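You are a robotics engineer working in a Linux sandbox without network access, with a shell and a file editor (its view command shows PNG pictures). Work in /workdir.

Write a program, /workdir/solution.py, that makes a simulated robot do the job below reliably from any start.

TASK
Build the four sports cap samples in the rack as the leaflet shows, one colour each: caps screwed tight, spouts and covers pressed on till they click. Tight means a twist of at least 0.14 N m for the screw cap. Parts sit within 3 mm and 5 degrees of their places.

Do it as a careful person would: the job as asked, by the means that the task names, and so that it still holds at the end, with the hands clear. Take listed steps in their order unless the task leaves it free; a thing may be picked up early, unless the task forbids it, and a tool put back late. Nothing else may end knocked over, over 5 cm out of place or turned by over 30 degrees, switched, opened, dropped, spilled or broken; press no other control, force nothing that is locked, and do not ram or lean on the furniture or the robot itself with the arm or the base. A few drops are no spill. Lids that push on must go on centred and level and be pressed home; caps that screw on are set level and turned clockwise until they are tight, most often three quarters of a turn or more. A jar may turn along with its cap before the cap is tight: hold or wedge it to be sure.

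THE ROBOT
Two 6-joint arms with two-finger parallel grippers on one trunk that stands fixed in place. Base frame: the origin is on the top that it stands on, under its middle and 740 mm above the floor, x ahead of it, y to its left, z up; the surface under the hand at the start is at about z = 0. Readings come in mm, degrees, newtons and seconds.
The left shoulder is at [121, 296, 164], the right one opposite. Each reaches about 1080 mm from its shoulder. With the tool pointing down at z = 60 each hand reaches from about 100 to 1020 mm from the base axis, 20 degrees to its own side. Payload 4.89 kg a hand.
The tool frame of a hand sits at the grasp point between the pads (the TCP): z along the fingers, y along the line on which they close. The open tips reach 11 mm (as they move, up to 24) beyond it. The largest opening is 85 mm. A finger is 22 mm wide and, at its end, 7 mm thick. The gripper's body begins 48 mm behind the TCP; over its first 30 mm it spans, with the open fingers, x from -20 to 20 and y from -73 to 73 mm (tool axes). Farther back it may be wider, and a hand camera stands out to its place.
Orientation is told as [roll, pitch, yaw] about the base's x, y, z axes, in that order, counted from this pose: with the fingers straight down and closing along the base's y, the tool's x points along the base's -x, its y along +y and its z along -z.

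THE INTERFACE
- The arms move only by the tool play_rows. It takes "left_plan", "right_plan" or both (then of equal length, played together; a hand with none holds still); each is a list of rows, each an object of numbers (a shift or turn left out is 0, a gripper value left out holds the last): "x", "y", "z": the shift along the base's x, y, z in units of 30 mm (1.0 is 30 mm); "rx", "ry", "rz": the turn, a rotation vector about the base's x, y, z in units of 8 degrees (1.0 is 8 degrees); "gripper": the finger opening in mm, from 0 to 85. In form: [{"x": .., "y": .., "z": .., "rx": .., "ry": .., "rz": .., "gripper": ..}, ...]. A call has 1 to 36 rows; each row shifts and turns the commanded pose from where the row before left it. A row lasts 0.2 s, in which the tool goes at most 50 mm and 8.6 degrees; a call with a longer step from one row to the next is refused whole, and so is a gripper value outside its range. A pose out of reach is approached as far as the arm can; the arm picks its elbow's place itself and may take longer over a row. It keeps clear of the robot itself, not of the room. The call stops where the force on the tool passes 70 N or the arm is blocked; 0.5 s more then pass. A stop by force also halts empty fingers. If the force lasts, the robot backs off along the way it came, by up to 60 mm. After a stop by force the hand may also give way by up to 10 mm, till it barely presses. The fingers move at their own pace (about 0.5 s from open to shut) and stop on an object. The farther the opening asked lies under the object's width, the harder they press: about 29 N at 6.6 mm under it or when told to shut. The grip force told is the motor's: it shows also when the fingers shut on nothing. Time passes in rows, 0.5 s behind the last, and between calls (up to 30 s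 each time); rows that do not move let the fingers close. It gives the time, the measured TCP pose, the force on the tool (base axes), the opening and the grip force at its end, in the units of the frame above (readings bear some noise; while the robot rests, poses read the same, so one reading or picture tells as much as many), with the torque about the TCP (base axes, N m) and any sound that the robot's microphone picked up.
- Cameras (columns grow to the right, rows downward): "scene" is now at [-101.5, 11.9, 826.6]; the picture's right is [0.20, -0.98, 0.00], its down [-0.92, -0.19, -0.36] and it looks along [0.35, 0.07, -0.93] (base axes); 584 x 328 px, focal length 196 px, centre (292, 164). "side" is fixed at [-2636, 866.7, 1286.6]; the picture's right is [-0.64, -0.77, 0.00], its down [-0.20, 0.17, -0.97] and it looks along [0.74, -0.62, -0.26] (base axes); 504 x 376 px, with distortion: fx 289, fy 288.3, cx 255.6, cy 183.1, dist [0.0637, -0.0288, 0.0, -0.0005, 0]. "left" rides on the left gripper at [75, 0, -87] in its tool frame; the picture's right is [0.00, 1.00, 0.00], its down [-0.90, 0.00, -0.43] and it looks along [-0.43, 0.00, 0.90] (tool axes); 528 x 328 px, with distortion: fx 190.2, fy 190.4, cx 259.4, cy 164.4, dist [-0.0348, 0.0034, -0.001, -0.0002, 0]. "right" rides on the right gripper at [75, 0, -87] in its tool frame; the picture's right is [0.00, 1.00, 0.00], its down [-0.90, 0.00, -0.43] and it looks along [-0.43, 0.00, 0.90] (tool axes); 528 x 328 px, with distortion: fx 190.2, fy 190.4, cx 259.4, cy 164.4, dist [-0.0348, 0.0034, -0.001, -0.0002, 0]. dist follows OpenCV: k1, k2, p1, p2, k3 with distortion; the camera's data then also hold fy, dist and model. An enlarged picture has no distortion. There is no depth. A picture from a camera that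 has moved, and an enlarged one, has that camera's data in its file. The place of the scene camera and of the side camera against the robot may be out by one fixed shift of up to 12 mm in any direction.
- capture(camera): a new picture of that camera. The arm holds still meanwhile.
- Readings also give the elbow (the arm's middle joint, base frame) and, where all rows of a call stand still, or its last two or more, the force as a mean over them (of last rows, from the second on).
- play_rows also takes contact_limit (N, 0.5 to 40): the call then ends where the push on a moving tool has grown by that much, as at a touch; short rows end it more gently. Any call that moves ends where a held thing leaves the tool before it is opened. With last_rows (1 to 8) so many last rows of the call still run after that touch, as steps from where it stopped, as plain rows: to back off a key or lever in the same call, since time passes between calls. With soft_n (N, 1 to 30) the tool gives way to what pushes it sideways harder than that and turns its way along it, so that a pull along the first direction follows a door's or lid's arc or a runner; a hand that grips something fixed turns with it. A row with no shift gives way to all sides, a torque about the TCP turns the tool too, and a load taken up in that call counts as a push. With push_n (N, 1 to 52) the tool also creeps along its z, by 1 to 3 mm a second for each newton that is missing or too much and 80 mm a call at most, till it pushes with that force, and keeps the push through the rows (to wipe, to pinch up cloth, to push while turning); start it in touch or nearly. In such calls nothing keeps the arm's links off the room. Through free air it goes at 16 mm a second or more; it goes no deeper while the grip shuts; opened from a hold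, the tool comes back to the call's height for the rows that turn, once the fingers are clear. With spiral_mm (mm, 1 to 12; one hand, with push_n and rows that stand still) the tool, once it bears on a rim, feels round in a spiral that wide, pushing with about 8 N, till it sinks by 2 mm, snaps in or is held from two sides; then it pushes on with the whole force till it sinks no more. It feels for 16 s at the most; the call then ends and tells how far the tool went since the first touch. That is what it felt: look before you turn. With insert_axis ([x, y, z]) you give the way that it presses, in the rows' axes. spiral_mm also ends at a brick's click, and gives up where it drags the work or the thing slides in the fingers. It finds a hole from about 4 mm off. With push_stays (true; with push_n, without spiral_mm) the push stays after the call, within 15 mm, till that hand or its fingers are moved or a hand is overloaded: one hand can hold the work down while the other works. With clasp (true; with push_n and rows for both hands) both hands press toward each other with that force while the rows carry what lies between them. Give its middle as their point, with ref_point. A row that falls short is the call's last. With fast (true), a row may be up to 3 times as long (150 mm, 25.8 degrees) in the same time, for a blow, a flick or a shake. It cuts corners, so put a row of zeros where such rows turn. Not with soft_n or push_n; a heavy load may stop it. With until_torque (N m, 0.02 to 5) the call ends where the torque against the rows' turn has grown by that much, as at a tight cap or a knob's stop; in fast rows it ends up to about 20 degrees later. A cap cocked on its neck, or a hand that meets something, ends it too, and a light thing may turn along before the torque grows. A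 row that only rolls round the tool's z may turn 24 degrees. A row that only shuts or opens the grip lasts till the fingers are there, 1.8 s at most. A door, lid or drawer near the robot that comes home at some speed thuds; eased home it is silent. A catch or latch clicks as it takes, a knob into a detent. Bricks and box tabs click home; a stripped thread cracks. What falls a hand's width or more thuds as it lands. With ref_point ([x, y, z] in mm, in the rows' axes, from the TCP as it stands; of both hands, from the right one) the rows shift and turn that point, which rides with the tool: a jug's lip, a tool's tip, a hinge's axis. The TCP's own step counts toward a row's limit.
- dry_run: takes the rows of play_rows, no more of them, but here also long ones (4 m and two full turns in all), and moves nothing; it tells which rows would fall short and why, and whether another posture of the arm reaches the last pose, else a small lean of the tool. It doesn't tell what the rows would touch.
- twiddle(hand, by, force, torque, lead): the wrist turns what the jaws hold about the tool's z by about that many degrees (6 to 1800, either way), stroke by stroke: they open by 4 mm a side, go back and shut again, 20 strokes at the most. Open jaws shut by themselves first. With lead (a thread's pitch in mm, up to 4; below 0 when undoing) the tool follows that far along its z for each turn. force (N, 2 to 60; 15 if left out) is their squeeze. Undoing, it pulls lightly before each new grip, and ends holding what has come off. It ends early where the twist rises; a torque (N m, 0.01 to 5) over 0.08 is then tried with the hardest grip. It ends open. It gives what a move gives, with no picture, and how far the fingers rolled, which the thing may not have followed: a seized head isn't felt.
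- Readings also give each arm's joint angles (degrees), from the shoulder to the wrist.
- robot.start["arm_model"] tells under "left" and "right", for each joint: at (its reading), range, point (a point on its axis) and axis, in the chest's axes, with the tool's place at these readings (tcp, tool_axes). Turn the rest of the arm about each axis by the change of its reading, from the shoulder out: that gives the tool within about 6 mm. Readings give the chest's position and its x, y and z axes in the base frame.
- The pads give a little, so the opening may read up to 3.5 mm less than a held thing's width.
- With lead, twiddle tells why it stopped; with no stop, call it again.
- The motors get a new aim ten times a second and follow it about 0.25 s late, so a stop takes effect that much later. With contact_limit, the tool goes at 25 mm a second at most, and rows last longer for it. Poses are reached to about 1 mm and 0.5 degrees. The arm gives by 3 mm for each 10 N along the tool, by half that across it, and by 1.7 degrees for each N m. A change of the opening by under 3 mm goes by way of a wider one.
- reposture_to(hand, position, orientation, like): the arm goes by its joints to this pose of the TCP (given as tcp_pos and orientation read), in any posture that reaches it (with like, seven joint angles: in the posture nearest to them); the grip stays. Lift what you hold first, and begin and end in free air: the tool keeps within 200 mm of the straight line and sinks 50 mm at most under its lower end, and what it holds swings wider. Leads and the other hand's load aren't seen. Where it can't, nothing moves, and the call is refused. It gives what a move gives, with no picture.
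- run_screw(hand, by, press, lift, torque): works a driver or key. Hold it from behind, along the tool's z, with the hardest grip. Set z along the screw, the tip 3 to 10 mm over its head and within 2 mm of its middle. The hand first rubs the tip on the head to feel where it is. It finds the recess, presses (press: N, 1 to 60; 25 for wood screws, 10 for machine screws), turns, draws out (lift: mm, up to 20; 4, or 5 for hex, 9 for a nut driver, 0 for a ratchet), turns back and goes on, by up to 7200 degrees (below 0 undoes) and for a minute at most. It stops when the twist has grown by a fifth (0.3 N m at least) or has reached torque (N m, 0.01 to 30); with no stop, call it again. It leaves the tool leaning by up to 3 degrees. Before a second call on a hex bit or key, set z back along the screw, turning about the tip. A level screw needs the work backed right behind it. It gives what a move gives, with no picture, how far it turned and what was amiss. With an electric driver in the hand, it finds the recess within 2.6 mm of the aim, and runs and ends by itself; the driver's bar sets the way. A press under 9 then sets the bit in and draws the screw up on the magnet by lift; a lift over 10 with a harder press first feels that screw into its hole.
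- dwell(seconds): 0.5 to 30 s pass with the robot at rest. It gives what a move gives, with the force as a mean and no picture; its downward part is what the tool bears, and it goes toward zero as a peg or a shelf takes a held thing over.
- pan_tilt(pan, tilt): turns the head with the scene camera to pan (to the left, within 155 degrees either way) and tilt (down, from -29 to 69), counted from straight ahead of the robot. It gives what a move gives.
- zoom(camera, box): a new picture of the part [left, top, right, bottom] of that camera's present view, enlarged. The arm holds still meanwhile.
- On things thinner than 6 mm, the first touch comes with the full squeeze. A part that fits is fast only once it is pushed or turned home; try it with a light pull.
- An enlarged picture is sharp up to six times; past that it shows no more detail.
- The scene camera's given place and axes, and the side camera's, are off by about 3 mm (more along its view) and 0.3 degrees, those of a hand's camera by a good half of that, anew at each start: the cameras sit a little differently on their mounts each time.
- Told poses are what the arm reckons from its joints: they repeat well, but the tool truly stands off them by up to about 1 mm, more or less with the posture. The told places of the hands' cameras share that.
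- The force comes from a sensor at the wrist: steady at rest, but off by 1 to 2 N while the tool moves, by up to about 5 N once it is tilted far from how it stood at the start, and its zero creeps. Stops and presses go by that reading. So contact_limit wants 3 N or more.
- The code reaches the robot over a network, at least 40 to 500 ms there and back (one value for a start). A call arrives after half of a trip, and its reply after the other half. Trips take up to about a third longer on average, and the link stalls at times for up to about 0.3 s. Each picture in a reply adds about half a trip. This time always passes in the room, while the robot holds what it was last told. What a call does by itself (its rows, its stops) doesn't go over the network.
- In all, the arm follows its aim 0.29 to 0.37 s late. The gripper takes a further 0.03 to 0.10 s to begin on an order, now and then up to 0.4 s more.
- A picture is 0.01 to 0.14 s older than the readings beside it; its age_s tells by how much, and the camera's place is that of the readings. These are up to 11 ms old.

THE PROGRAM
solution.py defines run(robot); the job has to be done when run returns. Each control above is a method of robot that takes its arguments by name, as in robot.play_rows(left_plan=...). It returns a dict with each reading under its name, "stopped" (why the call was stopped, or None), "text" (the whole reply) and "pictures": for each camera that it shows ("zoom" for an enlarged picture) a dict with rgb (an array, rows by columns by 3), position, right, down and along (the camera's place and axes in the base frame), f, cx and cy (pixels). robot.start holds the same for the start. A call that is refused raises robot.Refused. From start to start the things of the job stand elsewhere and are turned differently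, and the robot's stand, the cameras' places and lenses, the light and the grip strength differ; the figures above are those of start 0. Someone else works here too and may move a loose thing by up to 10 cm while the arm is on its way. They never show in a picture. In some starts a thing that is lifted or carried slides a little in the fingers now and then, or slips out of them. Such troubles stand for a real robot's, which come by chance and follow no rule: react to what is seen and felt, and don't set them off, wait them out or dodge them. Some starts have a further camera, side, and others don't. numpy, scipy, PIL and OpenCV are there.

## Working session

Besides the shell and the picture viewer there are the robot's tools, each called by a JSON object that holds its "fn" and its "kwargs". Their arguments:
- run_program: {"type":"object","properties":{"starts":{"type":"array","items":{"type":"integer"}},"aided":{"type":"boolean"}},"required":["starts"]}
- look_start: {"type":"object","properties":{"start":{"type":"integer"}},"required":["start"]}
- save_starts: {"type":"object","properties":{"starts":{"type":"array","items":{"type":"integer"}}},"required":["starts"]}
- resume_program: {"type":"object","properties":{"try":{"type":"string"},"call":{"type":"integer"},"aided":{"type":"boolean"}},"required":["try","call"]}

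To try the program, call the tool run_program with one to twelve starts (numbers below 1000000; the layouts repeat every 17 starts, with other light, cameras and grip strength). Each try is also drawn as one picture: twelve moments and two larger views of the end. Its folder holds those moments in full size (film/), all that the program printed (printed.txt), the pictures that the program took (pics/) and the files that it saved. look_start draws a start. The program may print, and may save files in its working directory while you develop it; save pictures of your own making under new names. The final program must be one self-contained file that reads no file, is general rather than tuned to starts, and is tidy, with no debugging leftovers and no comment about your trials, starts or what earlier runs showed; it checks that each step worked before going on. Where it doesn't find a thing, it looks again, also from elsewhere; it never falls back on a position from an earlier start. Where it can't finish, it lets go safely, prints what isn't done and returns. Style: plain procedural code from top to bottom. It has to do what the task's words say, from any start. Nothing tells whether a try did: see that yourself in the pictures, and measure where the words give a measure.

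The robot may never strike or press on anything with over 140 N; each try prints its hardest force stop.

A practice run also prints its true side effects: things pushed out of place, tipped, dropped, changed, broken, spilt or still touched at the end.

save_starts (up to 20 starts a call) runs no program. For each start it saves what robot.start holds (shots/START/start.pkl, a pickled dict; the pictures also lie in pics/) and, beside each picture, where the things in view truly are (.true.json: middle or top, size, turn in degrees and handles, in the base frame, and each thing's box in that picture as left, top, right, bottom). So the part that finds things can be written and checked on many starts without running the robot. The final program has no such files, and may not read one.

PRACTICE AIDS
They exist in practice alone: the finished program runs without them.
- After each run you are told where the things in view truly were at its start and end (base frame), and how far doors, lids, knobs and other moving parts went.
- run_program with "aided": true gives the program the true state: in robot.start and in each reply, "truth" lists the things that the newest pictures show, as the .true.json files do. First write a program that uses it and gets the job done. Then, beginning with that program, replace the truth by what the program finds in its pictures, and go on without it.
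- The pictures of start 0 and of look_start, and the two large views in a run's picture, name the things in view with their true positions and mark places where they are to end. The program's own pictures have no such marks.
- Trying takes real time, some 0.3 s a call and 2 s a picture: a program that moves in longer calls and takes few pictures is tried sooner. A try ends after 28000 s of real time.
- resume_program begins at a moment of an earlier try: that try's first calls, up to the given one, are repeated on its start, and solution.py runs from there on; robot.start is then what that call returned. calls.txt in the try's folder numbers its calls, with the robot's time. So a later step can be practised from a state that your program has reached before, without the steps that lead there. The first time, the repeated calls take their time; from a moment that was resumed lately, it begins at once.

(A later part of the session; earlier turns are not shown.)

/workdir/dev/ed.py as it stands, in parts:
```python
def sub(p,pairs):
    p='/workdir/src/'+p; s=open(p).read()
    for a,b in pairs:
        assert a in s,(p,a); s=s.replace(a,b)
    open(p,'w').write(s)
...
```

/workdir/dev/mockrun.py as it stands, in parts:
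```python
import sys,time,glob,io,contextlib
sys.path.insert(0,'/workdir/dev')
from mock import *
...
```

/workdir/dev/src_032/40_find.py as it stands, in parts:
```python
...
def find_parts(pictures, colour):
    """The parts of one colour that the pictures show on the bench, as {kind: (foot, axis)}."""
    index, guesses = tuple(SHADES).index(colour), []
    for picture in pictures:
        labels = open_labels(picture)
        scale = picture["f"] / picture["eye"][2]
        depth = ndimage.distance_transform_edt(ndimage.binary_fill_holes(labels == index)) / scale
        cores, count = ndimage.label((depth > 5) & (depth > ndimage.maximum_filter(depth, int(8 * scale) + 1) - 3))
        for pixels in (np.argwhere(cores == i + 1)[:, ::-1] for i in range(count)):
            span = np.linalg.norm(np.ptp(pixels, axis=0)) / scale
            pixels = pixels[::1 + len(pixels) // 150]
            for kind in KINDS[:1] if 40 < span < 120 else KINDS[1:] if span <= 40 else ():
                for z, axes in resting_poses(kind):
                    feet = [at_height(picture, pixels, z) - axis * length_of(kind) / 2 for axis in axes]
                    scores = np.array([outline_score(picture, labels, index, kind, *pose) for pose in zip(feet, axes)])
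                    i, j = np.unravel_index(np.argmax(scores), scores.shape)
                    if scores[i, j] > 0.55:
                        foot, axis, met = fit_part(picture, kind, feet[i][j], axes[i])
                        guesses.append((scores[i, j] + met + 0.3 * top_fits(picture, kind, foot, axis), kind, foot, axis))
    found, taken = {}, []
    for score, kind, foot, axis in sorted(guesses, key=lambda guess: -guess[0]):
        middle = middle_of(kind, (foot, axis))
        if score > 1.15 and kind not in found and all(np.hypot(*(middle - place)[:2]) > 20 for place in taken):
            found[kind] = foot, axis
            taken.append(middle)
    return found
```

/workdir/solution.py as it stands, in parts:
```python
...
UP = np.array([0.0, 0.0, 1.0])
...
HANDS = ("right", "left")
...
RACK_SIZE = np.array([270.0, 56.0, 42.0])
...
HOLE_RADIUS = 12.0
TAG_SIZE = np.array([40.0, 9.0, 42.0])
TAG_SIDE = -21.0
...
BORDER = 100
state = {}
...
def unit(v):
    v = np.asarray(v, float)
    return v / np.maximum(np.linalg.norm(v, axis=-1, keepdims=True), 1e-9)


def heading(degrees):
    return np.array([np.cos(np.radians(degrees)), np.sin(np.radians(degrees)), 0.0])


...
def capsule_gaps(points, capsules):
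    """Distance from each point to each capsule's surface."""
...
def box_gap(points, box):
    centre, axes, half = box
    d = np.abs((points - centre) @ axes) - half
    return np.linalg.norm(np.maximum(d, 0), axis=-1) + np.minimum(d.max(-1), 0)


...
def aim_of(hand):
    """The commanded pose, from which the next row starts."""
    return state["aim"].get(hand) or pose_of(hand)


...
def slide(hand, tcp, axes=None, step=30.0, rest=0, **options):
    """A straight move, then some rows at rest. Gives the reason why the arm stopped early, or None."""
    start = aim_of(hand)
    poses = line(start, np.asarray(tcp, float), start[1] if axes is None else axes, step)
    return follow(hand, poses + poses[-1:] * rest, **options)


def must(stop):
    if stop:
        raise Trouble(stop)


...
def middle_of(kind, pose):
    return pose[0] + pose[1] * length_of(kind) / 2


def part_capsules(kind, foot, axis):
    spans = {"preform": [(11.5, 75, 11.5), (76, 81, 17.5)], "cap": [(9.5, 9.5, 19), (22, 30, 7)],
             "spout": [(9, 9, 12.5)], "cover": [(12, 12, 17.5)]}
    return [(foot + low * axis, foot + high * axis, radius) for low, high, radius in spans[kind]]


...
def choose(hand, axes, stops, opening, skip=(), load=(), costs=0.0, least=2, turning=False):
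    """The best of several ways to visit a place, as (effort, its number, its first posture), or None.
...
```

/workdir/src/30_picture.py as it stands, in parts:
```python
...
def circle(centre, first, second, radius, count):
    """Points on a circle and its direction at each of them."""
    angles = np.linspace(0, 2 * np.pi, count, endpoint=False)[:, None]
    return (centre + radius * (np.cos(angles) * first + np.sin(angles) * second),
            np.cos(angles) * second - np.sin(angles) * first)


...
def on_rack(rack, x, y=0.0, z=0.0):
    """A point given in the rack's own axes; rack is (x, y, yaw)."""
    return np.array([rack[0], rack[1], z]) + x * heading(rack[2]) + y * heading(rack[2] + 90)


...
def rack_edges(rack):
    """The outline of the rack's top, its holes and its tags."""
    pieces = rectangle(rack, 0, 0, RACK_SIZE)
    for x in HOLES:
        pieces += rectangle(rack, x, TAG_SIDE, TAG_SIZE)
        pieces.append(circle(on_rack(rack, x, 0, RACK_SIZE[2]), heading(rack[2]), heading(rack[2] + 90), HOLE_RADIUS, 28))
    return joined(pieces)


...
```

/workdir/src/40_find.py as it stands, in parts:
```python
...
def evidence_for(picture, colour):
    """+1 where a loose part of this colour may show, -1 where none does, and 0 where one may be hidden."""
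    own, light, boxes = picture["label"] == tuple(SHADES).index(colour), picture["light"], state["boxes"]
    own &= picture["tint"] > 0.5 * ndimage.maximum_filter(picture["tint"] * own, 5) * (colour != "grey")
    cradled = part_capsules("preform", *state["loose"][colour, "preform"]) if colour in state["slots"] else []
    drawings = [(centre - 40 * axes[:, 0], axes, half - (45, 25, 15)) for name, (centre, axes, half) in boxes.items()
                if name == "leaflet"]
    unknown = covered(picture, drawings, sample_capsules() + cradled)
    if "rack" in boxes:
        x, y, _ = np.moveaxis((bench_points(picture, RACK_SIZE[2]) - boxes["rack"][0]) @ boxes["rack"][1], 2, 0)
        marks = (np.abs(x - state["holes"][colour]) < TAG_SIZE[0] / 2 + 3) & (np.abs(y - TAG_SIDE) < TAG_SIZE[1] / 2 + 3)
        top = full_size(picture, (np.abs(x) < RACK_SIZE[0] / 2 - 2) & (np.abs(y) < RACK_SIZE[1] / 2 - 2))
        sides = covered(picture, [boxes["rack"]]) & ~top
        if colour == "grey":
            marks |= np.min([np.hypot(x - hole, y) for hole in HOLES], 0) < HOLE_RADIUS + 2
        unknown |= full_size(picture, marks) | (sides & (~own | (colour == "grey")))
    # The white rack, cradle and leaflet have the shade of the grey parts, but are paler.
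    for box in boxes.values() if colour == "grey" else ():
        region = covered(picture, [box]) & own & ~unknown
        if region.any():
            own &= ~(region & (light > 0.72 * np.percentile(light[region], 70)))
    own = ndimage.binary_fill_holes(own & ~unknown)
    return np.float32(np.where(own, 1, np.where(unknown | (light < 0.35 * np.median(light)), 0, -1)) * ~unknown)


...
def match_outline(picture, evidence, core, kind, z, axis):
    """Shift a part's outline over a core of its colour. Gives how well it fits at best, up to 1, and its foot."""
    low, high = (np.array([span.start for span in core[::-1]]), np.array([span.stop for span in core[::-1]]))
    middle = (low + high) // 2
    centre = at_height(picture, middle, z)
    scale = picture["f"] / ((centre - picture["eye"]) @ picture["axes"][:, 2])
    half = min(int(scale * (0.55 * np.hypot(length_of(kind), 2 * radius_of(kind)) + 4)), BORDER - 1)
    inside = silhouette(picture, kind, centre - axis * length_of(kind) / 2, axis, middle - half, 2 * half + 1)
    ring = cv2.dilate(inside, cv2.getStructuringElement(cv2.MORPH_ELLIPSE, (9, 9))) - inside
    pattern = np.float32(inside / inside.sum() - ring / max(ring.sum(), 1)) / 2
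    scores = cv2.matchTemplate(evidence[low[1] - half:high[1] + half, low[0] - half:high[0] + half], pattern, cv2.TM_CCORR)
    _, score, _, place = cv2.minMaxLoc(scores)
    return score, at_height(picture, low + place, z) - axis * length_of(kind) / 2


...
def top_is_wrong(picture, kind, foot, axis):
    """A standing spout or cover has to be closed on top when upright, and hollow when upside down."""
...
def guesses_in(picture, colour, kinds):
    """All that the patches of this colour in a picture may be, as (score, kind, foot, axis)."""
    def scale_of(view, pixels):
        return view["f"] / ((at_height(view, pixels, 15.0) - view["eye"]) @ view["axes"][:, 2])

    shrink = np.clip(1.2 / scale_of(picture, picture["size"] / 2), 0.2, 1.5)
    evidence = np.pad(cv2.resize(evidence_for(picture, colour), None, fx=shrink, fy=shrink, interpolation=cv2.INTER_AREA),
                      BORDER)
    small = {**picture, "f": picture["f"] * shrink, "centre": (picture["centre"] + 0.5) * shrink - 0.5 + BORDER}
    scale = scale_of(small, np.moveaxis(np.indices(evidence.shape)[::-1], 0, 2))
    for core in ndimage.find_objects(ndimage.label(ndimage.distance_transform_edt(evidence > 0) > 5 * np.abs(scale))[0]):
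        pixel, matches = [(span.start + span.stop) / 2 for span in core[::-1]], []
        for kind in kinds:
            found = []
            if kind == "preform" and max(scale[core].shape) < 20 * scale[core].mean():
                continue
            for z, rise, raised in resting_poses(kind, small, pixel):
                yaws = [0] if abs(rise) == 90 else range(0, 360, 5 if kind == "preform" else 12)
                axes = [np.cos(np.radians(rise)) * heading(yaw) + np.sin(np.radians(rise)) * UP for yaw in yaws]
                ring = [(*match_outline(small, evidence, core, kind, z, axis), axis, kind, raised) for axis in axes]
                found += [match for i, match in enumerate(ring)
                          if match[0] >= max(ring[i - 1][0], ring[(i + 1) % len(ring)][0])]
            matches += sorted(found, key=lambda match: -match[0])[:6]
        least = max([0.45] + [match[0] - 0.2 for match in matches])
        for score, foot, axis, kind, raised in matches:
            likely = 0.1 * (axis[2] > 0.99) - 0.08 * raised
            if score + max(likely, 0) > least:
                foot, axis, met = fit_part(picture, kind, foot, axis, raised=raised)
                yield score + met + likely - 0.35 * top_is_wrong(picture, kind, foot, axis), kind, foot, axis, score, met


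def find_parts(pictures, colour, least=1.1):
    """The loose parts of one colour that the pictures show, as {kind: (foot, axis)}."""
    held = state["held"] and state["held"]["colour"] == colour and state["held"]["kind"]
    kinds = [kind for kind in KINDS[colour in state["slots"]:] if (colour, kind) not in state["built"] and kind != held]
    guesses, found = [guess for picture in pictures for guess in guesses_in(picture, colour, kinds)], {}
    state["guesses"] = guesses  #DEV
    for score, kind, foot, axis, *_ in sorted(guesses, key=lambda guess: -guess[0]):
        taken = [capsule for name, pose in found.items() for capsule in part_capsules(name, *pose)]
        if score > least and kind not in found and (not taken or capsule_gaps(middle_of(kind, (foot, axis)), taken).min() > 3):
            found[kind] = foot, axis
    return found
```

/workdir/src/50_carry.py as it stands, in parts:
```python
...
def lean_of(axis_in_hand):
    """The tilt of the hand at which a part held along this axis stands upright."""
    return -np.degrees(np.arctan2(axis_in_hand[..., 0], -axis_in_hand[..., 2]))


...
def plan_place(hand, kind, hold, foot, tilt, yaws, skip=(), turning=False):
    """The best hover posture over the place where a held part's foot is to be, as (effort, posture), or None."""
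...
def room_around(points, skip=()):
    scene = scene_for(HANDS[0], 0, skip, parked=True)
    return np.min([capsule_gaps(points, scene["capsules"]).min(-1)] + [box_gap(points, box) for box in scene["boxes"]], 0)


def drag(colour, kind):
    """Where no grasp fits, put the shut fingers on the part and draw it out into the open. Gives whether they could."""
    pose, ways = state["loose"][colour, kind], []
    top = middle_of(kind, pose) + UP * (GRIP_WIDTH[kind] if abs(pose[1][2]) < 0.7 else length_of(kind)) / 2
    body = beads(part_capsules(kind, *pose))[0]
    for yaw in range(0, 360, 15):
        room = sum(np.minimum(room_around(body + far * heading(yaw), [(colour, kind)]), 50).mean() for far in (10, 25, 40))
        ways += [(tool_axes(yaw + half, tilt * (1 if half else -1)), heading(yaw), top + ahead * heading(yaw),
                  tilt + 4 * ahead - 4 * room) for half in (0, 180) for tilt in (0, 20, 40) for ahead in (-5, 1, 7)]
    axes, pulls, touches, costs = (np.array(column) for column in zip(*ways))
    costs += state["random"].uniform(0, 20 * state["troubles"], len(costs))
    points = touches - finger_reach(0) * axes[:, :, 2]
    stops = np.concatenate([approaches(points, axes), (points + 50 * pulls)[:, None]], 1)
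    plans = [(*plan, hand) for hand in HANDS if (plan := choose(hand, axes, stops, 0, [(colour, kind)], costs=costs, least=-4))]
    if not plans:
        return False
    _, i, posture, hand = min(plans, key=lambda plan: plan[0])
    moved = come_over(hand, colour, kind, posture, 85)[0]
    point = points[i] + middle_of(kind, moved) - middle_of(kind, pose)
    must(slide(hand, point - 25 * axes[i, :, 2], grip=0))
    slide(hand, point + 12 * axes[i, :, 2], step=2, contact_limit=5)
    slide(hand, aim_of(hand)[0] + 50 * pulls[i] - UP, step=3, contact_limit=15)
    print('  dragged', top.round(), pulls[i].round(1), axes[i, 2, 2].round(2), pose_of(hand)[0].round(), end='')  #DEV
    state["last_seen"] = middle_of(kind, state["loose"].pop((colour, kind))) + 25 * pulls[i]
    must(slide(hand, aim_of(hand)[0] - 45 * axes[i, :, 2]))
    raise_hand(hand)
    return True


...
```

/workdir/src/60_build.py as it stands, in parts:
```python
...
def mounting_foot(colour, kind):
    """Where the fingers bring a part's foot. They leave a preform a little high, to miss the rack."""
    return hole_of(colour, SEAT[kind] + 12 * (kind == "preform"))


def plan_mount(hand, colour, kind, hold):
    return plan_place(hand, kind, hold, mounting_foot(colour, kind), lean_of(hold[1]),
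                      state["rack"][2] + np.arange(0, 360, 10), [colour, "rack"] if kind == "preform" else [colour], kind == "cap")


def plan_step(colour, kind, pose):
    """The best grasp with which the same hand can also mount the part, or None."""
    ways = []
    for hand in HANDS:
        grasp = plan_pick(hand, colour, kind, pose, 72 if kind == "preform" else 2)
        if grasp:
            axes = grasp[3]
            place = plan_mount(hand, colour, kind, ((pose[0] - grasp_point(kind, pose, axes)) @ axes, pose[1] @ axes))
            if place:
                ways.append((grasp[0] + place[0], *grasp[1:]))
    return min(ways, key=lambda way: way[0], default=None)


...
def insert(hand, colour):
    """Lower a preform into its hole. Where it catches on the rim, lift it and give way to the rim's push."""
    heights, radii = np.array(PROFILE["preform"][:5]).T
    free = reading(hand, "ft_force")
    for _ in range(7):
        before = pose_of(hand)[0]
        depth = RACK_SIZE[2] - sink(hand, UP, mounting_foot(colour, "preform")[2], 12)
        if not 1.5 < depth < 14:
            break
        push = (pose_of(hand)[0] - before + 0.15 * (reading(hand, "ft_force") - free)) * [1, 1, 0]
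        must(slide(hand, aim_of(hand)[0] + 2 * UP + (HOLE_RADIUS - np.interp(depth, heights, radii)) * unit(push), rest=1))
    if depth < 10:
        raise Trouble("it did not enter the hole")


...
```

```bash
cd /workdir && cp -r src dev/src_033 && cat > /tmp/e1.py <<'E'
import sys; sys.path.insert(0,'/workdir/dev')
from ed import sub
sub('30_picture.py',[('''        pieces.append(circle(on_rack(rack, x, 0, RACK_SIZE[2]), heading(rack[2]), heading(rack[2] + 90), HOLE_RADIUS, 28))
''','''        middle = on_rack(rack, x, 0, RACK_SIZE[2])
        pieces.append(circle(middle, heading(rack[2]), heading(rack[2] + 90), HOLE_RADIUS, 28))
''')])
sub('40_find.py',[
('''        marks = (np.abs(x - state["holes"][colour]) < TAG_SIZE[0] / 2 + 3) & (np.abs(y - TAG_SIDE) < TAG_SIZE[1] / 2 + 3)
''','''        marks = np.abs(x - state["holes"][colour]) < TAG_SIZE[0] / 2 + 3
        marks &= np.abs(y - TAG_SIDE) < TAG_SIZE[1] / 2 + 3
'''),
('''    scores = cv2.matchTemplate(evidence[low[1] - half:high[1] + half, low[0] - half:high[0] + half], pattern, cv2.TM_CCORR)
    _, score, _, place = cv2.minMaxLoc(scores)
''','''    window = evidence[low[1] - half:high[1] + half, low[0] - half:high[0] + half]
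    _, score, _, place = cv2.minMaxLoc(cv2.matchTemplate(window, pattern, cv2.TM_CCORR))
'''),
('''    evidence = np.pad(cv2.resize(evidence_for(picture, colour), None, fx=shrink, fy=shrink, interpolation=cv2.INTER_AREA),
                      BORDER)
''','''    evidence = cv2.resize(evidence_for(picture, colour), None, fx=shrink, fy=shrink, interpolation=cv2.INTER_AREA)
    evidence = np.pad(evidence, BORDER)
'''),
('''    for core in ndimage.find_objects(ndimage.label(ndimage.distance_transform_edt(evidence > 0) > 5 * np.abs(scale))[0]):
''','''    cores = ndimage.distance_transform_edt(evidence > 0) > 5 * np.abs(scale)
    for core in ndimage.find_objects(ndimage.label(cores)[0]):
'''),
('''top_is_wrong(picture, kind, foot, axis), kind, foot, axis, score, met
''','''top_is_wrong(picture, kind, foot, axis), kind, foot, axis
'''),
('''    state["guesses"] = guesses  #DEV
    for score, kind, foot, axis, *_ in sorted(guesses, key=lambda guess: -guess[0]):
        taken = [capsule for name, pose in found.items() for capsule in part_capsules(name, *pose)]
        if score > least and kind not in found and (not taken or capsule_gaps(middle_of(kind, (foot, axis)), taken).min() > 3):
            found[kind] = foot, axis
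''','''    for score, kind, foot, axis in sorted(guesses, key=lambda guess: -guess[0]):
        taken = [capsule for name, pose in found.items() for capsule in part_capsules(name, *pose)]
        apart = not taken or capsule_gaps(middle_of(kind, (foot, axis)), taken).min() > 3
        if score > least and kind not in found and apart:
            found[kind] = foot, axis
''')])
sub('50_carry.py',[
('''    return np.min([capsule_gaps(points, scene["capsules"]).min(-1)] + [box_gap(points, box) for box in scene["boxes"]], 0)
''','''    gaps = [capsule_gaps(points, scene["capsules"]).min(-1)] + [box_gap(points, box) for box in scene["boxes"]]
    return np.min(gaps, 0)
'''),
('''    pose, ways = state["loose"][colour, kind], []
''','''    pose, skip, ways, plans = state["loose"][colour, kind], [(colour, kind)], [], []
'''),
('''        room = sum(np.minimum(room_around(body + far * heading(yaw), [(colour, kind)]), 50).mean() for far in (10, 25, 40))
''','''        room = sum(np.minimum(room_around(body + far * heading(yaw), skip), 50).mean() for far in (10, 25, 40))
'''),
('''    plans = [(*plan, hand) for hand in HANDS if (plan := choose(hand, axes, stops, 0, [(colour, kind)], costs=costs, least=-4))]
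''','''    for hand in HANDS:
        plan = choose(hand, axes, stops, 0, skip, costs=costs, least=-4)
        if plan:
            plans.append((*plan, hand))
''')])
sub('60_build.py',[
('''    return plan_place(hand, kind, hold, mounting_foot(colour, kind), lean_of(hold[1]),
                      state["rack"][2] + np.arange(0, 360, 10), [colour, "rack"] if kind == "preform" else [colour], kind == "cap")
''','''    yaws, skip = state["rack"][2] + np.arange(0, 360, 10), [colour, "rack"] if kind == "preform" else [colour]
    return plan_place(hand, kind, hold, mounting_foot(colour, kind), lean_of(hold[1]), yaws, skip, kind == "cap")
'''),
('''        must(slide(hand, aim_of(hand)[0] + 2 * UP + (HOLE_RADIUS - np.interp(depth, heights, radii)) * unit(push), rest=1))
''','''        aside = (HOLE_RADIUS - np.interp(depth, heights, radii)) * unit(push)
        must(slide(hand, aim_of(hand)[0] + 2 * UP + aside, rest=1))
''')])
E
python3 /tmp/e1.py && awk 'length>120 && !/#DEV/ {print FILENAME":"FNR": "length}' src/*.py; ./build.sh final && python3 -m pyflakes solution.py 2>&1 | head; ./build.sh dev && export OMP_NUM_THREADS=1 OPENBLAS_NUM_THREADS=1 && timeout 500 python3 dev/mockrun.py 0 2>&1 | tail -5
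```

```text
1873 lines
python3.13: No module named pyflakes
1920 lines
All four samples are built.
start 0 clock 763 calls 339 cpu 8 L L L L L 342 312 12 L 336 318 12 L 156 156 156 156 30 12 L 48 126 126 126 126 102 12 L L L L L R R R
```

{"fn": "run_program", "kwargs": {"starts": [340,341,342,343,347,350,351,352,353,354,355,356], "aided": false}}

```text
start 340: the program ran to its end; ended at 1353 s after 619 calls; force stops 0; side effects: none; picture: runs/034_start340/film.png
truly, at the start (base frame, mm): sample rack middle [118.0, 186.0, 21.0], turned -13.0 degrees; preform middle [270.0, 347.0, 24.0], turned -105.0 degrees; preform middle [296.0, 444.0, 24.0], turned -105.0 degrees; preform middle [257.0, 298.0, 24.0], turned -105.0 degrees; preform middle [283.0, 396.0, 24.0], turned -105.0 degrees; screw cap middle [386.0, -98.0, 17.0], turned 77.0 degrees; spout middle [326.0, -300.0, 9.0], turned -43.0 degrees; dust cover middle [272.0, 45.0, 12.0], turned -68.0 degrees; screw cap middle [222.0, -347.0, 17.0], turned -154.0 degrees; spout middle [385.0, 57.0, 9.0], turned -61.0 degrees; dust cover middle [181.0, -78.0, 12.0], turned -126.0 degrees; screw cap middle [257.0, -34.0, 17.0], turned 123.0 degrees; spout middle [343.0, 66.0, 9.0], turned 102.0 degrees; dust cover middle [43.0, -107.0, 12.0], turned -49.0 degrees; screw cap middle [386.0, -232.0, 17.0], turned 17.0 degrees; spout middle [130.0, 45.0, 9.0], turned -22.0 degrees
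truly, at the end (base frame, mm): sample rack middle [115.0, 188.0, 21.0], turned -13.0 degrees; preform middle [18.0, 210.0, 55.0], turned -56.0 degrees; preform middle [83.0, 196.0, 55.0], turned -98.0 degrees; preform middle [148.0, 181.0, 55.0], turned 29.0 degrees; preform middle [211.0, 166.0, 55.0], turned 71.0 degrees; screw cap middle [18.0, 210.0, 102.0], turned -180.0 degrees; dust cover middle [18.0, 210.0, 116.0], turned -131.0 degrees; screw cap middle [83.0, 196.0, 102.0], turned -47.0 degrees; spout middle [83.0, 196.0, 113.0], turned -103.0 degrees; dust cover middle [83.0, 196.0, 116.0], turned -38.0 degrees; screw cap middle [148.0, 181.0, 102.0], turned -93.0 degrees; spout middle [148.0, 181.0, 113.0], turned -12.0 degrees; dust cover middle [148.0, 181.0, 116.0], turned 87.0 degrees; screw cap middle [211.0, 166.0, 102.0], turned 100.0 degrees; dust cover middle [211.0, 166.0, 116.0], turned 99.0 degrees
All four samples are built.
end clock 1352.6 calls 619 cpu 102

start 341: the program ran to its end; ended at 1052 s after 498 calls; force stops 0; side effects: none; picture: runs/034_start341/film.png
truly, at the start (base frame, mm): sample rack middle [195.0, 134.0, 21.0], turned -17.0 degrees; preform middle [260.0, 346.0, 24.0], turned -105.0 degrees; preform middle [287.0, 443.0, 24.0], turned -105.0 degrees; preform middle [247.0, 297.0, 24.0], turned -105.0 degrees; preform middle [274.0, 395.0, 24.0], turned -105.0 degrees; screw cap middle [315.0, -114.0, 17.0], turned 39.0 degrees; dust cover middle [383.0, -366.0, 12.0], turned 70.0 degrees; screw cap middle [245.0, -120.0, 17.0], turned -65.0 degrees; dust cover middle [494.0, -227.0, 12.0], turned 121.0 degrees; screw cap middle [415.0, 108.0, 17.0], turned -101.0 degrees; dust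 cover middle [354.0, -182.0, 12.0], turned 133.0 degrees; screw cap middle [292.0, -251.0, 17.0], turned 140.0 degrees; dust cover middle [138.0, -309.0, 12.0], turned 143.0 degrees; leaflet middle [627.0, 67.0, 133.0], turned -92.0 degrees; preform cradle middle [268.0, 370.0, 12.0], turned -105.0 degrees
truly, at the end (base frame, mm): sample rack middle [196.0, 133.0, 21.0], turned -17.0 degrees; preform middle [102.0, 163.0, 55.0], turned -120.0 degrees; preform middle [165.0, 143.0, 55.0], turned -129.0 degrees; preform middle [228.0, 124.0, 55.0], turned 144.0 degrees; preform middle [291.0, 103.0, 55.0], turned 122.0 degrees; screw cap middle [102.0, 163.0, 102.0], turned -28.0 degrees; dust cover middle [102.0, 163.0, 116.0], turned 132.0 degrees; screw cap middle [165.0, 143.0, 102.0], turned 42.0 degrees; dust cover middle [165.0, 143.0, 116.0], turned -19.0 degrees; screw cap middle [228.0, 124.0, 102.0], turned -154.0 degrees; dust cover middle [228.0, 124.0, 116.0], turned -4.0 degrees; screw cap middle [291.0, 103.0, 102.0], turned -95.0 degrees; dust cover middle [291.0, 103.0, 116.0], turned 174.0 degrees
All four samples are built.
end clock 1052.0 calls 498 cpu 83

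start 342: the program ran to its end; ended at 1092 s after 479 calls; force stops 0; side effects: none; picture: runs/034_start342/film.png
truly, at the start (base frame, mm): sample rack middle [255.0, 128.0, 21.0], turned 100.0 degrees; preform middle [251.0, 354.0, 24.0], turned -101.0 degrees; screw cap middle [176.0, -63.0, 17.0], turned -126.0 degrees; spout middle [384.0, -39.0, 9.0], turned -28.0 degrees; dust cover middle [168.0, 130.0, 12.0], turned 54.0 degrees; screw cap middle [342.0, -145.0, 17.0], turned -17.0 degrees; dust cover middle [336.0, 155.0, 12.0], turned 175.0 degrees; screw cap middle [367.0, 94.0, 17.0], turned -154.0 degrees; dust cover middle [193.0, -133.0, 12.0], turned 153.0 degrees; screw cap middle [329.0, -69.0, 17.0], turned -32.0 degrees; dust cover middle [301.0, -270.0, 12.0], turned 119.0 degrees; leaflet middle [573.0, 115.0, 133.0], turned -96.0 degrees
truly, at the end (base frame, mm): sample rack middle [255.0, 131.0, 21.0], turned 100.0 degrees; preform middle [248.0, 164.0, 55.0], turned 143.0 degrees; preform middle [237.0, 229.0, 55.0], turned 110.0 degrees; dust cover middle [272.0, 34.0, 116.0], turned 125.0 degrees; dust cover middle [260.0, 99.0, 116.0], turned 136.0 degrees; screw cap middle [249.0, 164.0, 102.0], turned -102.0 degrees; dust cover middle [249.0, 164.0, 116.0], turned -106.0 degrees; screw cap middle [238.0, 228.0, 102.0], turned 112.0 degrees; dust cover middle [238.0, 228.0, 116.0], turned -10.0 degrees
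All four samples are built.
end clock 1091.7 calls 479 cpu 77

start 343: the program ran to its end; ended at 1134 s after 554 calls; force stops 0; side effects: none; picture: runs/034_start343/film.png
truly, at the start (base frame, mm): sample rack middle [359.0, 180.0, 21.0], turned -111.0 degrees; preform middle [256.0, 462.0, 24.0], turned -69.0 degrees; preform middle [273.0, 415.0, 24.0], turned -69.0 degrees; screw cap middle [119.0, -142.0, 17.0], turned 48.0 degrees; dust cover middle [136.0, 184.0, 12.0], turned -151.0 degrees; screw cap middle [40.0, 85.0, 17.0], turned 4.0 degrees; dust cover middle [353.0, -120.0, 12.0], turned -49.0 degrees; screw cap middle [186.0, -305.0, 17.0], turned -29.0 degrees; spout middle [478.0, -148.0, 9.0], turned 9.0 degrees; dust cover middle [303.0, -1.0, 12.0], turned -134.0 degrees; screw cap middle [342.0, -64.0, 17.0], turned -7.0 degrees; dust cover middle [426.0, -92.0, 12.0], turned -68.0 degrees; leaflet middle [613.0, 133.0, 133.0], turned -90.0 degrees
truly, at the end (base frame, mm): sample rack middle [359.0, 182.0, 21.0], turned -111.0 degrees; preform middle [348.0, 152.0, 55.0], turned 168.0 degrees; preform middle [323.0, 90.0, 55.0], turned -108.0 degrees; dust cover middle [394.0, 274.0, 116.0], turned -142.0 degrees; dust cover middle [371.0, 213.0, 116.0], turned -31.0 degrees; screw cap middle [348.0, 152.0, 102.0], turned 14.0 degrees; spout middle [348.0, 152.0, 113.0], turned 158.0 degrees; dust cover middle [348.0, 152.0, 116.0], turned -175.0 degrees; screw cap middle [323.0, 90.0, 102.0], turned -2.0 degrees; dust cover middle [323.0, 90.0, 116.0], turned -50.0 degrees
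All four samples are built.
end clock 1133.5 calls 554 cpu 81

start 347: the program ran to its end; ended at 1417 s after 599 calls; force stops 0; side effects: none; picture: runs/034_start347/film.png
truly, at the start (base frame, mm): sample rack middle [243.0, 203.0, 21.0], turned 7.0 degrees; preform middle [420.0, 387.0, 24.0], turned -73.0 degrees; preform middle [391.0, 484.0, 24.0], turned -73.0 degrees; preform middle [434.0, 340.0, 24.0], turned -73.0 degrees; preform middle [405.0, 436.0, 24.0], turned -73.0 degrees; screw cap middle [374.0, 116.0, 17.0], turned -6.0 degrees; dust cover middle [421.0, 246.0, 12.0], turned -83.0 degrees; screw cap middle [154.0, -101.0, 17.0], turned 54.0 degrees; spout middle [224.0, -243.0, 9.0], turned 28.0 degrees; dust cover middle [50.0, -211.0, 12.0], turned 16.0 degrees; screw cap middle [330.0, 45.0, 17.0], turned 68.0 degrees; spout middle [522.0, -19.0, 9.0], turned 97.0 degrees; dust cover middle [148.0, 120.0, 12.0], turned -90.0 degrees; screw cap middle [398.0, -354.0, 17.0], turned -137.0 degrees; spout middle [401.0, -150.0, 9.0], turned -44.0 degrees; dust cover middle [300.0, -12.0, 12.0], turned 63.0 degrees
truly, at the end (base frame, mm): sample rack middle [244.0, 203.0, 21.0], turned 8.0 degrees; preform middle [146.0, 190.0, 55.0], turned -42.0 degrees; preform middle [211.0, 200.0, 55.0], turned 65.0 degrees; preform middle [277.0, 208.0, 55.0], turned 116.0 degrees; preform middle [342.0, 217.0, 55.0], turned 168.0 degrees; screw cap middle [146.0, 190.0, 102.0], turned 77.0 degrees; dust cover middle [146.0, 190.0, 116.0], turned 14.0 degrees; screw cap middle [211.0, 200.0, 102.0], turned 153.0 degrees; dust cover middle [211.0, 200.0, 116.0], turned -67.0 degrees; screw cap middle [277.0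, 208.0, 102.0], turned -174.0 degrees; spout middle [277.0, 208.0, 113.0], turned 95.0 degrees; dust cover middle [277.0, 208.0, 116.0], turned -33.0 degrees; screw cap middle [342.0, 217.0, 102.0], turned 60.0 degrees; spout middle [342.0, 217.0, 113.0], turned -157.0 degrees; dust cover middle [342.0, 217.0, 116.0], turned 180.0 degrees
All four samples are built.
end clock 1417.1 calls 599 cpu 84

start 350: the program ran to its end; ended at 927 s after 466 calls; force stops 0; side effects: none; picture: runs/034_start350/film.png
truly, at the start (base frame, mm): sample rack middle [285.0, 14.0, 21.0], turned 86.0 degrees; preform middle [206.0, 258.0, 24.0], turned -101.0 degrees; preform middle [225.0, 357.0, 24.0], turned -101.0 degrees; preform middle [197.0, 209.0, 24.0], turned -101.0 degrees; preform middle [215.0, 308.0, 24.0], turned -101.0 degrees; screw cap middle [567.0, -234.0, 17.0], turned -75.0 degrees; spout middle [294.0, -184.0, 9.0], turned -71.0 degrees; dust cover middle [483.0, -87.0, 12.0], turned 19.0 degrees; screw cap middle [309.0, -375.0, 17.0], turned -66.0 degrees; spout middle [443.0, 78.0, 9.0], turned 36.0 degrees; dust cover middle [448.0, -264.0, 12.0], turned -157.0 degrees; screw cap middle [370.0, -61.0, 17.0], turned -170.0 degrees; spout middle [384.0, 99.0, 9.0], turned -33.0 degrees; dust cover middle [404.0, 0.0, 12.0], turned 156.0 degrees; screw cap middle [191.0, -9.0, 17.0], turned 71.0 degrees; spout middle [246.0, -240.0, 9.0], turned 44.0 degrees
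truly, at the end (base frame, mm): sample rack middle [285.0, 13.0, 21.0], turned 86.0 degrees; preform middle [279.0, -86.0, 55.0], turned 68.0 degrees; preform middle [283.0, -19.0, 55.0], turned 130.0 degrees; preform middle [287.0, 46.0, 55.0], turned 162.0 degrees; preform middle [291.0, 112.0, 55.0], turned 164.0 degrees; screw cap middle [279.0, -86.0, 102.0], turned -91.0 degrees; dust cover middle [279.0, -86.0, 116.0], turned 25.0 degrees; screw cap middle [283.0, -19.0, 102.0], turned 73.0 degrees; spout middle [283.0, -19.0, 113.0], turned 3.0 degrees; dust cover middle [283.0, -19.0, 116.0], turned 59.0 degrees; screw cap middle [287.0, 46.0, 102.0], turned 9.0 degrees; spout middle [287.0, 46.0, 113.0], turned -76.0 degrees; dust cover middle [287.0, 46.0, 116.0], turned -168.0 degrees; screw cap middle [291.0, 112.0, 102.0], turned -118.0 degrees; dust cover middle [291.0, 112.0, 116.0], turned 81.0 degrees
All four samples are built.
end clock 926.9 calls 466 cpu 71

start 351: the program ran to its end; ended at 1127 s after 559 calls; force stops 0; side effects: none; picture: runs/034_start351/film.png
truly, at the start (base frame, mm): sample rack middle [263.0, 267.0, 21.0], turned 3.0 degrees; preform middle [354.0, 437.0, 24.0], turned -56.0 degrees; preform middle [297.0, 520.0, 24.0], turned -56.0 degrees; preform middle [382.0, 395.0, 24.0], turned -56.0 degrees; preform middle [325.0, 479.0, 24.0], turned -56.0 degrees; screw cap middle [19.0, -173.0, 17.0], turned -93.0 degrees; spout middle [191.0, -324.0, 9.0], turned 167.0 degrees; dust cover middle [228.0, 138.0, 12.0], turned -131.0 degrees; screw cap middle [417.0, -112.0, 17.0], turned 115.0 degrees; dust cover middle [302.0, 108.0, 12.0], turned 71.0 degrees; screw cap middle [379.0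, 134.0, 17.0], turned -45.0 degrees; dust cover middle [362.0, -232.0, 12.0], turned 129.0 degrees; screw cap middle [71.0, -80.0, 17.0], turned 49.0 degrees; spout middle [376.0, 58.0, 9.0], turned -142.0 degrees; dust cover middle [247.0, -200.0, 12.0], turned -127.0 degrees; leaflet middle [655.0, 87.0, 133.0], turned -87.0 degrees
truly, at the end (base frame, mm): sample rack middle [264.0, 267.0, 21.0], turned 3.0 degrees; preform middle [166.0, 261.0, 55.0], turned -38.0 degrees; preform middle [231.0, 265.0, 55.0], turned -62.0 degrees; preform middle [297.0, 270.0, 55.0], turned 158.0 degrees; preform middle [362.0, 273.0, 55.0], turned 172.0 degrees; screw cap middle [166.0, 261.0, 102.0], turned -57.0 degrees; dust cover middle [166.0, 261.0, 116.0], turned -97.0 degrees; screw cap middle [231.0, 265.0, 102.0], turned -117.0 degrees; dust cover middle [231.0, 265.0, 116.0], turned 114.0 degrees; screw cap middle [297.0, 270.0, 102.0], turned 126.0 degrees; dust cover middle [297.0, 270.0, 116.0], turned 173.0 degrees; screw cap middle [362.0, 273.0, 102.0], turned 149.0 degrees; spout middle [362.0, 273.0, 113.0], turned -79.0 degrees; dust cover middle [362.0, 273.0, 116.0], turned -33.0 degrees
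All four samples are built.
end clock 1126.7 calls 559 cpu 85

start 352: the program ran to its end; ended at 1139 s after 554 calls; force stops 0; side effects: none; picture: runs/034_start352/film.png
truly, at the start (base frame, mm): sample rack middle [140.0, 130.0, 21.0], turned 169.0 degrees; preform middle [260.0, 314.0, 24.0], turned -62.0 degrees; preform middle [212.0, 404.0, 24.0], turned -62.0 degrees; preform middle [283.0, 270.0, 24.0], turned -62.0 degrees; preform middle [236.0, 359.0, 24.0], turned -62.0 degrees; screw cap middle [311.0, -1.0, 17.0], turned 0.0 degrees; spout middle [331.0, -65.0, 9.0], turned 13.0 degrees; dust cover middle [470.0, 32.0, 12.0], turned -163.0 degrees; screw cap middle [394.0, -100.0, 17.0], turned -48.0 degrees; dust cover middle [381.0, -333.0, 12.0], turned -39.0 degrees; screw cap middle [74.0, -160.0, 17.0], turned 67.0 degrees; dust cover middle [395.0, 10.0, 12.0], turned 7.0 degrees; screw cap middle [87.0, -69.0, 17.0], turned 66.0 degrees; spout middle [209.0, -303.0, 9.0], turned -39.0 degrees; leaflet middle [634.0, 49.0, 133.0], turned -89.0 degrees; preform cradle middle [249.0, 337.0, 12.0], turned -62.0 degrees
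truly, at the end (base frame, mm): sample rack middle [138.0, 130.0, 21.0], turned 169.0 degrees; preform middle [41.0, 148.0, 55.0], turned -143.0 degrees; spout middle [235.0, 111.0, 113.0], turned 102.0 degrees; dust cover middle [235.0, 111.0, 116.0], turned -84.0 degrees; screw cap middle [170.0, 124.0, 102.0], turned 83.0 degrees; dust cover middle [170.0, 124.0, 116.0], turned -179.0 degrees; screw cap middle [106.0, 137.0, 102.0], turned 156.0 degrees; dust cover middle [106.0, 137.0, 116.0], turned -124.0 degrees; screw cap middle [41.0, 148.0, 102.0], turned 32.0 degrees; dust cover middle [41.0, 148.0, 116.0], turned 145.0 degrees
All four samples are built.
end clock 1138.9 calls 554 cpu 102

start 353: the program ran to its end; ended at 1085 s after 476 calls; force stops 0; side effects: none; picture: runs/034_start353/film.png
truly, at the start (base frame, mm): sample rack middle [238.0, 121.0, 21.0], turned -180.0 degrees; preform middle [258.0, 381.0, 24.0], turned -74.0 degrees; preform middle [231.0, 478.0, 24.0], turned -74.0 degrees; preform middle [271.0, 333.0, 24.0], turned -74.0 degrees; preform middle [244.0, 430.0, 24.0], turned -74.0 degrees; screw cap middle [324.0, -271.0, 17.0], turned -124.0 degrees; spout middle [575.0, -130.0, 9.0], turned -56.0 degrees; dust cover middle [375.0, -172.0, 12.0], turned 43.0 degrees; screw cap middle [430.0, 83.0, 17.0], turned 28.0 degrees; spout middle [338.0, 49.0, 9.0], turned -135.0 degrees; dust cover middle [250.0, -161.0, 12.0], turned 77.0 degrees; screw cap middle [177.0, 222.0, 17.0], turned 0.0 degrees; spout middle [336.0, -66.0, 9.0], turned 117.0 degrees; dust cover middle [480.0, -144.0, 12.0], turned 23.0 degrees; screw cap middle [284.0, -54.0, 17.0], turned -42.0 degrees; dust cover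 middle [301.0, -120.0, 12.0], turned 70.0 degrees
truly, at the end (base frame, mm): sample rack middle [239.0, 121.0, 21.0], turned -180.0 degrees; preform middle [338.0, 121.0, 55.0], turned 168.0 degrees; preform middle [272.0, 122.0, 55.0], turned 139.0 degrees; preform middle [206.0, 121.0, 55.0], turned -11.0 degrees; preform middle [139.0, 121.0, 55.0], turned -103.0 degrees; spout middle [338.0, 121.0, 113.0], turned -77.0 degrees; dust cover middle [338.0, 121.0, 116.0], turned 172.0 degrees; screw cap middle [272.0, 122.0, 102.0], turned 135.0 degrees; dust cover middle [272.0, 122.0, 116.0], turned -143.0 degrees; screw cap middle [206.0, 121.0, 102.0], turned -86.0 degrees; dust cover middle [207.0, 121.0, 116.0], turned -66.0 degrees; screw cap middle [139.0, 121.0, 102.0], turned 44.0 degrees; dust cover middle [139.0, 121.0, 116.0], turned -11.0 degrees
All four samples are built.
end clock 1084.9 calls 476 cpu 74

start 354: the program ran to its end; ended at 1018 s after 476 calls; force stops 0; side effects: none; picture: runs/034_start354/film.png
truly, at the start (base frame, mm): sample rack middle [227.0, 64.0, 21.0], turned -91.0 degrees; preform middle [379.0, 388.0, 24.0], turned -63.0 degrees; preform middle [333.0, 477.0, 24.0], turned -63.0 degrees; preform middle [402.0, 343.0, 24.0], turned -63.0 degrees; preform middle [356.0, 433.0, 24.0], turned -63.0 degrees; screw cap middle [340.0, 88.0, 17.0], turned -6.0 degrees; spout middle [275.0, -362.0, 9.0], turned 20.0 degrees; dust cover middle [285.0, -120.0, 12.0], turned 109.0 degrees; screw cap middle [150.0, -198.0, 17.0], turned 93.0 degrees; spout middle [334.0, 195.0, 9.0], turned 113.0 degrees; dust cover middle [397.0, 2.0, 12.0], turned -37.0 degrees; screw cap middle [41.0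, -233.0, 17.0], turned -93.0 degrees; dust cover middle [272.0, -178.0, 12.0], turned 118.0 degrees; screw cap middle [301.0, -47.0, 17.0], turned -171.0 degrees; spout middle [204.0, -274.0, 9.0], turned -89.0 degrees; dust cover middle [291.0, 31.0, 12.0], turned 87.0 degrees
truly, at the end (base frame, mm): sample rack middle [226.0, 63.0, 21.0], turned -92.0 degrees; preform middle [229.0, 162.0, 55.0], turned 138.0 degrees; preform middle [227.0, 97.0, 55.0], turned 136.0 degrees; preform middle [225.0, 31.0, 55.0], turned 46.0 degrees; preform middle [224.0, -36.0, 55.0], turned 72.0 degrees; screw cap middle [229.0, 162.0, 102.0], turned -36.0 degrees; dust cover middle [229.0, 162.0, 116.0], turned 147.0 degrees; screw cap middle [227.0, 97.0, 102.0], turned -133.0 degrees; dust cover middle [227.0, 97.0, 116.0], turned 21.0 degrees; screw cap middle [225.0, 31.0, 102.0], turned 37.0 degrees; dust cover middle [225.0, 31.0, 116.0], turned -143.0 degrees; screw cap middle [224.0, -36.0, 102.0], turned 5.0 degrees; dust cover middle [224.0, -36.0, 116.0], turned 57.0 degrees
All four samples are built.
end clock 1018.1 calls 476 cpu 71

start 355: the program ran to its end; ended at 974 s after 499 calls; force stops 0; side effects: none; picture: runs/034_start355/film.png
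truly, at the start (base frame, mm): sample rack middle [352.0, 39.0, 21.0], turned -83.0 degrees; preform middle [416.0, 327.0, 24.0], turned -74.0 degrees; preform middle [389.0, 424.0, 24.0], turned -74.0 degrees; preform middle [430.0, 279.0, 24.0], turned -74.0 degrees; preform middle [402.0, 376.0, 24.0], turned -74.0 degrees; screw cap middle [463.0, -200.0, 17.0], turned 124.0 degrees; spout middle [233.0, -239.0, 9.0], turned 70.0 degrees; dust cover middle [188.0, -40.0, 12.0], turned -100.0 degrees; screw cap middle [262.0, 80.0, 17.0], turned -81.0 degrees; spout middle [154.0, -196.0, 9.0], turned 104.0 degrees; dust cover middle [271.0, -18.0, 12.0], turned 146.0 degrees; screw cap middle [478.0, 3.0, 17.0], turned -89.0 degrees; spout middle [477.0, -54.0, 9.0], turned 83.0 degrees; dust cover middle [199.0, -284.0, 12.0], turned 169.0 degrees; screw cap middle [341.0, -201.0, 17.0], turned -25.0 degrees; spout middle [575.0, -247.0, 9.0], turned -12.0 degrees
truly, at the end (base frame, mm): sample rack middle [352.0, 40.0, 21.0], turned -83.0 degrees; preform middle [340.0, 139.0, 55.0], turned 143.0 degrees; preform middle [348.0, 74.0, 55.0], turned 145.0 degrees; preform middle [355.0, 8.0, 55.0], turned 25.0 degrees; preform middle [364.0, -58.0, 55.0], turned 79.0 degrees; screw cap middle [340.0, 139.0, 102.0], turned -41.0 degrees; dust cover middle [340.0, 139.0, 116.0], turned -174.0 degrees; screw cap middle [348.0, 74.0, 102.0], turned 149.0 degrees; dust cover middle [348.0, 74.0, 116.0], turned 114.0 degrees; screw cap middle [355.0, 8.0, 102.0], turned 38.0 degrees; spout middle [355.0, 8.0, 113.0], turned 110.0 degrees; dust cover middle [355.0, 8.0, 116.0], turned -157.0 degrees; screw cap middle [364.0, -58.0, 102.0], turned 108.0 degrees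; spout middle [364.0, -58.0, 113.0], turned 135.0 degrees; dust cover middle [364.0, -58.0, 116.0], turned -35.0 degrees
All four samples are built.
end clock 973.7 calls 499 cpu 83

start 356: the program ran to its end; ended at 1011 s after 474 calls; force stops 0; side effects: none; picture: runs/034_start356/film.png
truly, at the start (base frame, mm): sample rack middle [352.0, 42.0, 21.0], turned -180.0 degrees; preform middle [310.0, 317.0, 24.0], turned -104.0 degrees; preform middle [334.0, 415.0, 24.0], turned -104.0 degrees; preform middle [298.0, 268.0, 24.0], turned -104.0 degrees; preform middle [322.0, 366.0, 24.0], turned -104.0 degrees; screw cap middle [339.0, -301.0, 17.0], turned -66.0 degrees; spout middle [344.0, -196.0, 9.0], turned -24.0 degrees; dust cover middle [489.0, -129.0, 12.0], turned 148.0 degrees; screw cap middle [483.0, -327.0, 17.0], turned 131.0 degrees; spout middle [333.0, -115.0, 9.0], turned 6.0 degrees; spout middle [347.0, -369.0, 9.0], turned 34.0 degrees; dust cover middle [333.0, -57.0, 12.0], turned 162.0 degrees; leaflet middle [660.0, -15.0, 133.0], turned -88.0 degrees; preform cradle middle [317.0, 341.0, 12.0], turned -104.0 degrees
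truly, at the end (base frame, mm): sample rack middle [350.0, 42.0, 21.0], turned -180.0 degrees; preform middle [449.0, 42.0, 55.0], turned 166.0 degrees; preform middle [383.0, 42.0, 55.0], turned 131.0 degrees; preform middle [317.0, 41.0, 55.0], turned -83.0 degrees; preform middle [251.0, 41.0, 55.0], turned -18.0 degrees; screw cap middle [449.0, 42.0, 102.0], turned 14.0 degrees; spout middle [449.0, 42.0, 113.0], turned -44.0 degrees; dust cover middle [449.0, 42.0, 116.0], turned -124.0 degrees; screw cap middle [383.0, 42.0, 102.0], turned 136.0 degrees; dust cover middle [383.0, 42.0, 116.0], turned 154.0 degrees; screw cap middle [317.0, 41.0, 102.0], turned -158.0 degrees; spout middle [317.0, 41.0, 113.0], turned -55.0 degrees; dust cover middle [317.0, 41.0, 116.0], turned -149.0 degrees; screw cap middle [251.0, 41.0, 102.0], turned 45.0 degrees; dust cover middle [251.0, 41.0, 116.0], turned -148.0 degrees
All four samples are built.
end clock 1010.6 calls 474 cpu 76
```

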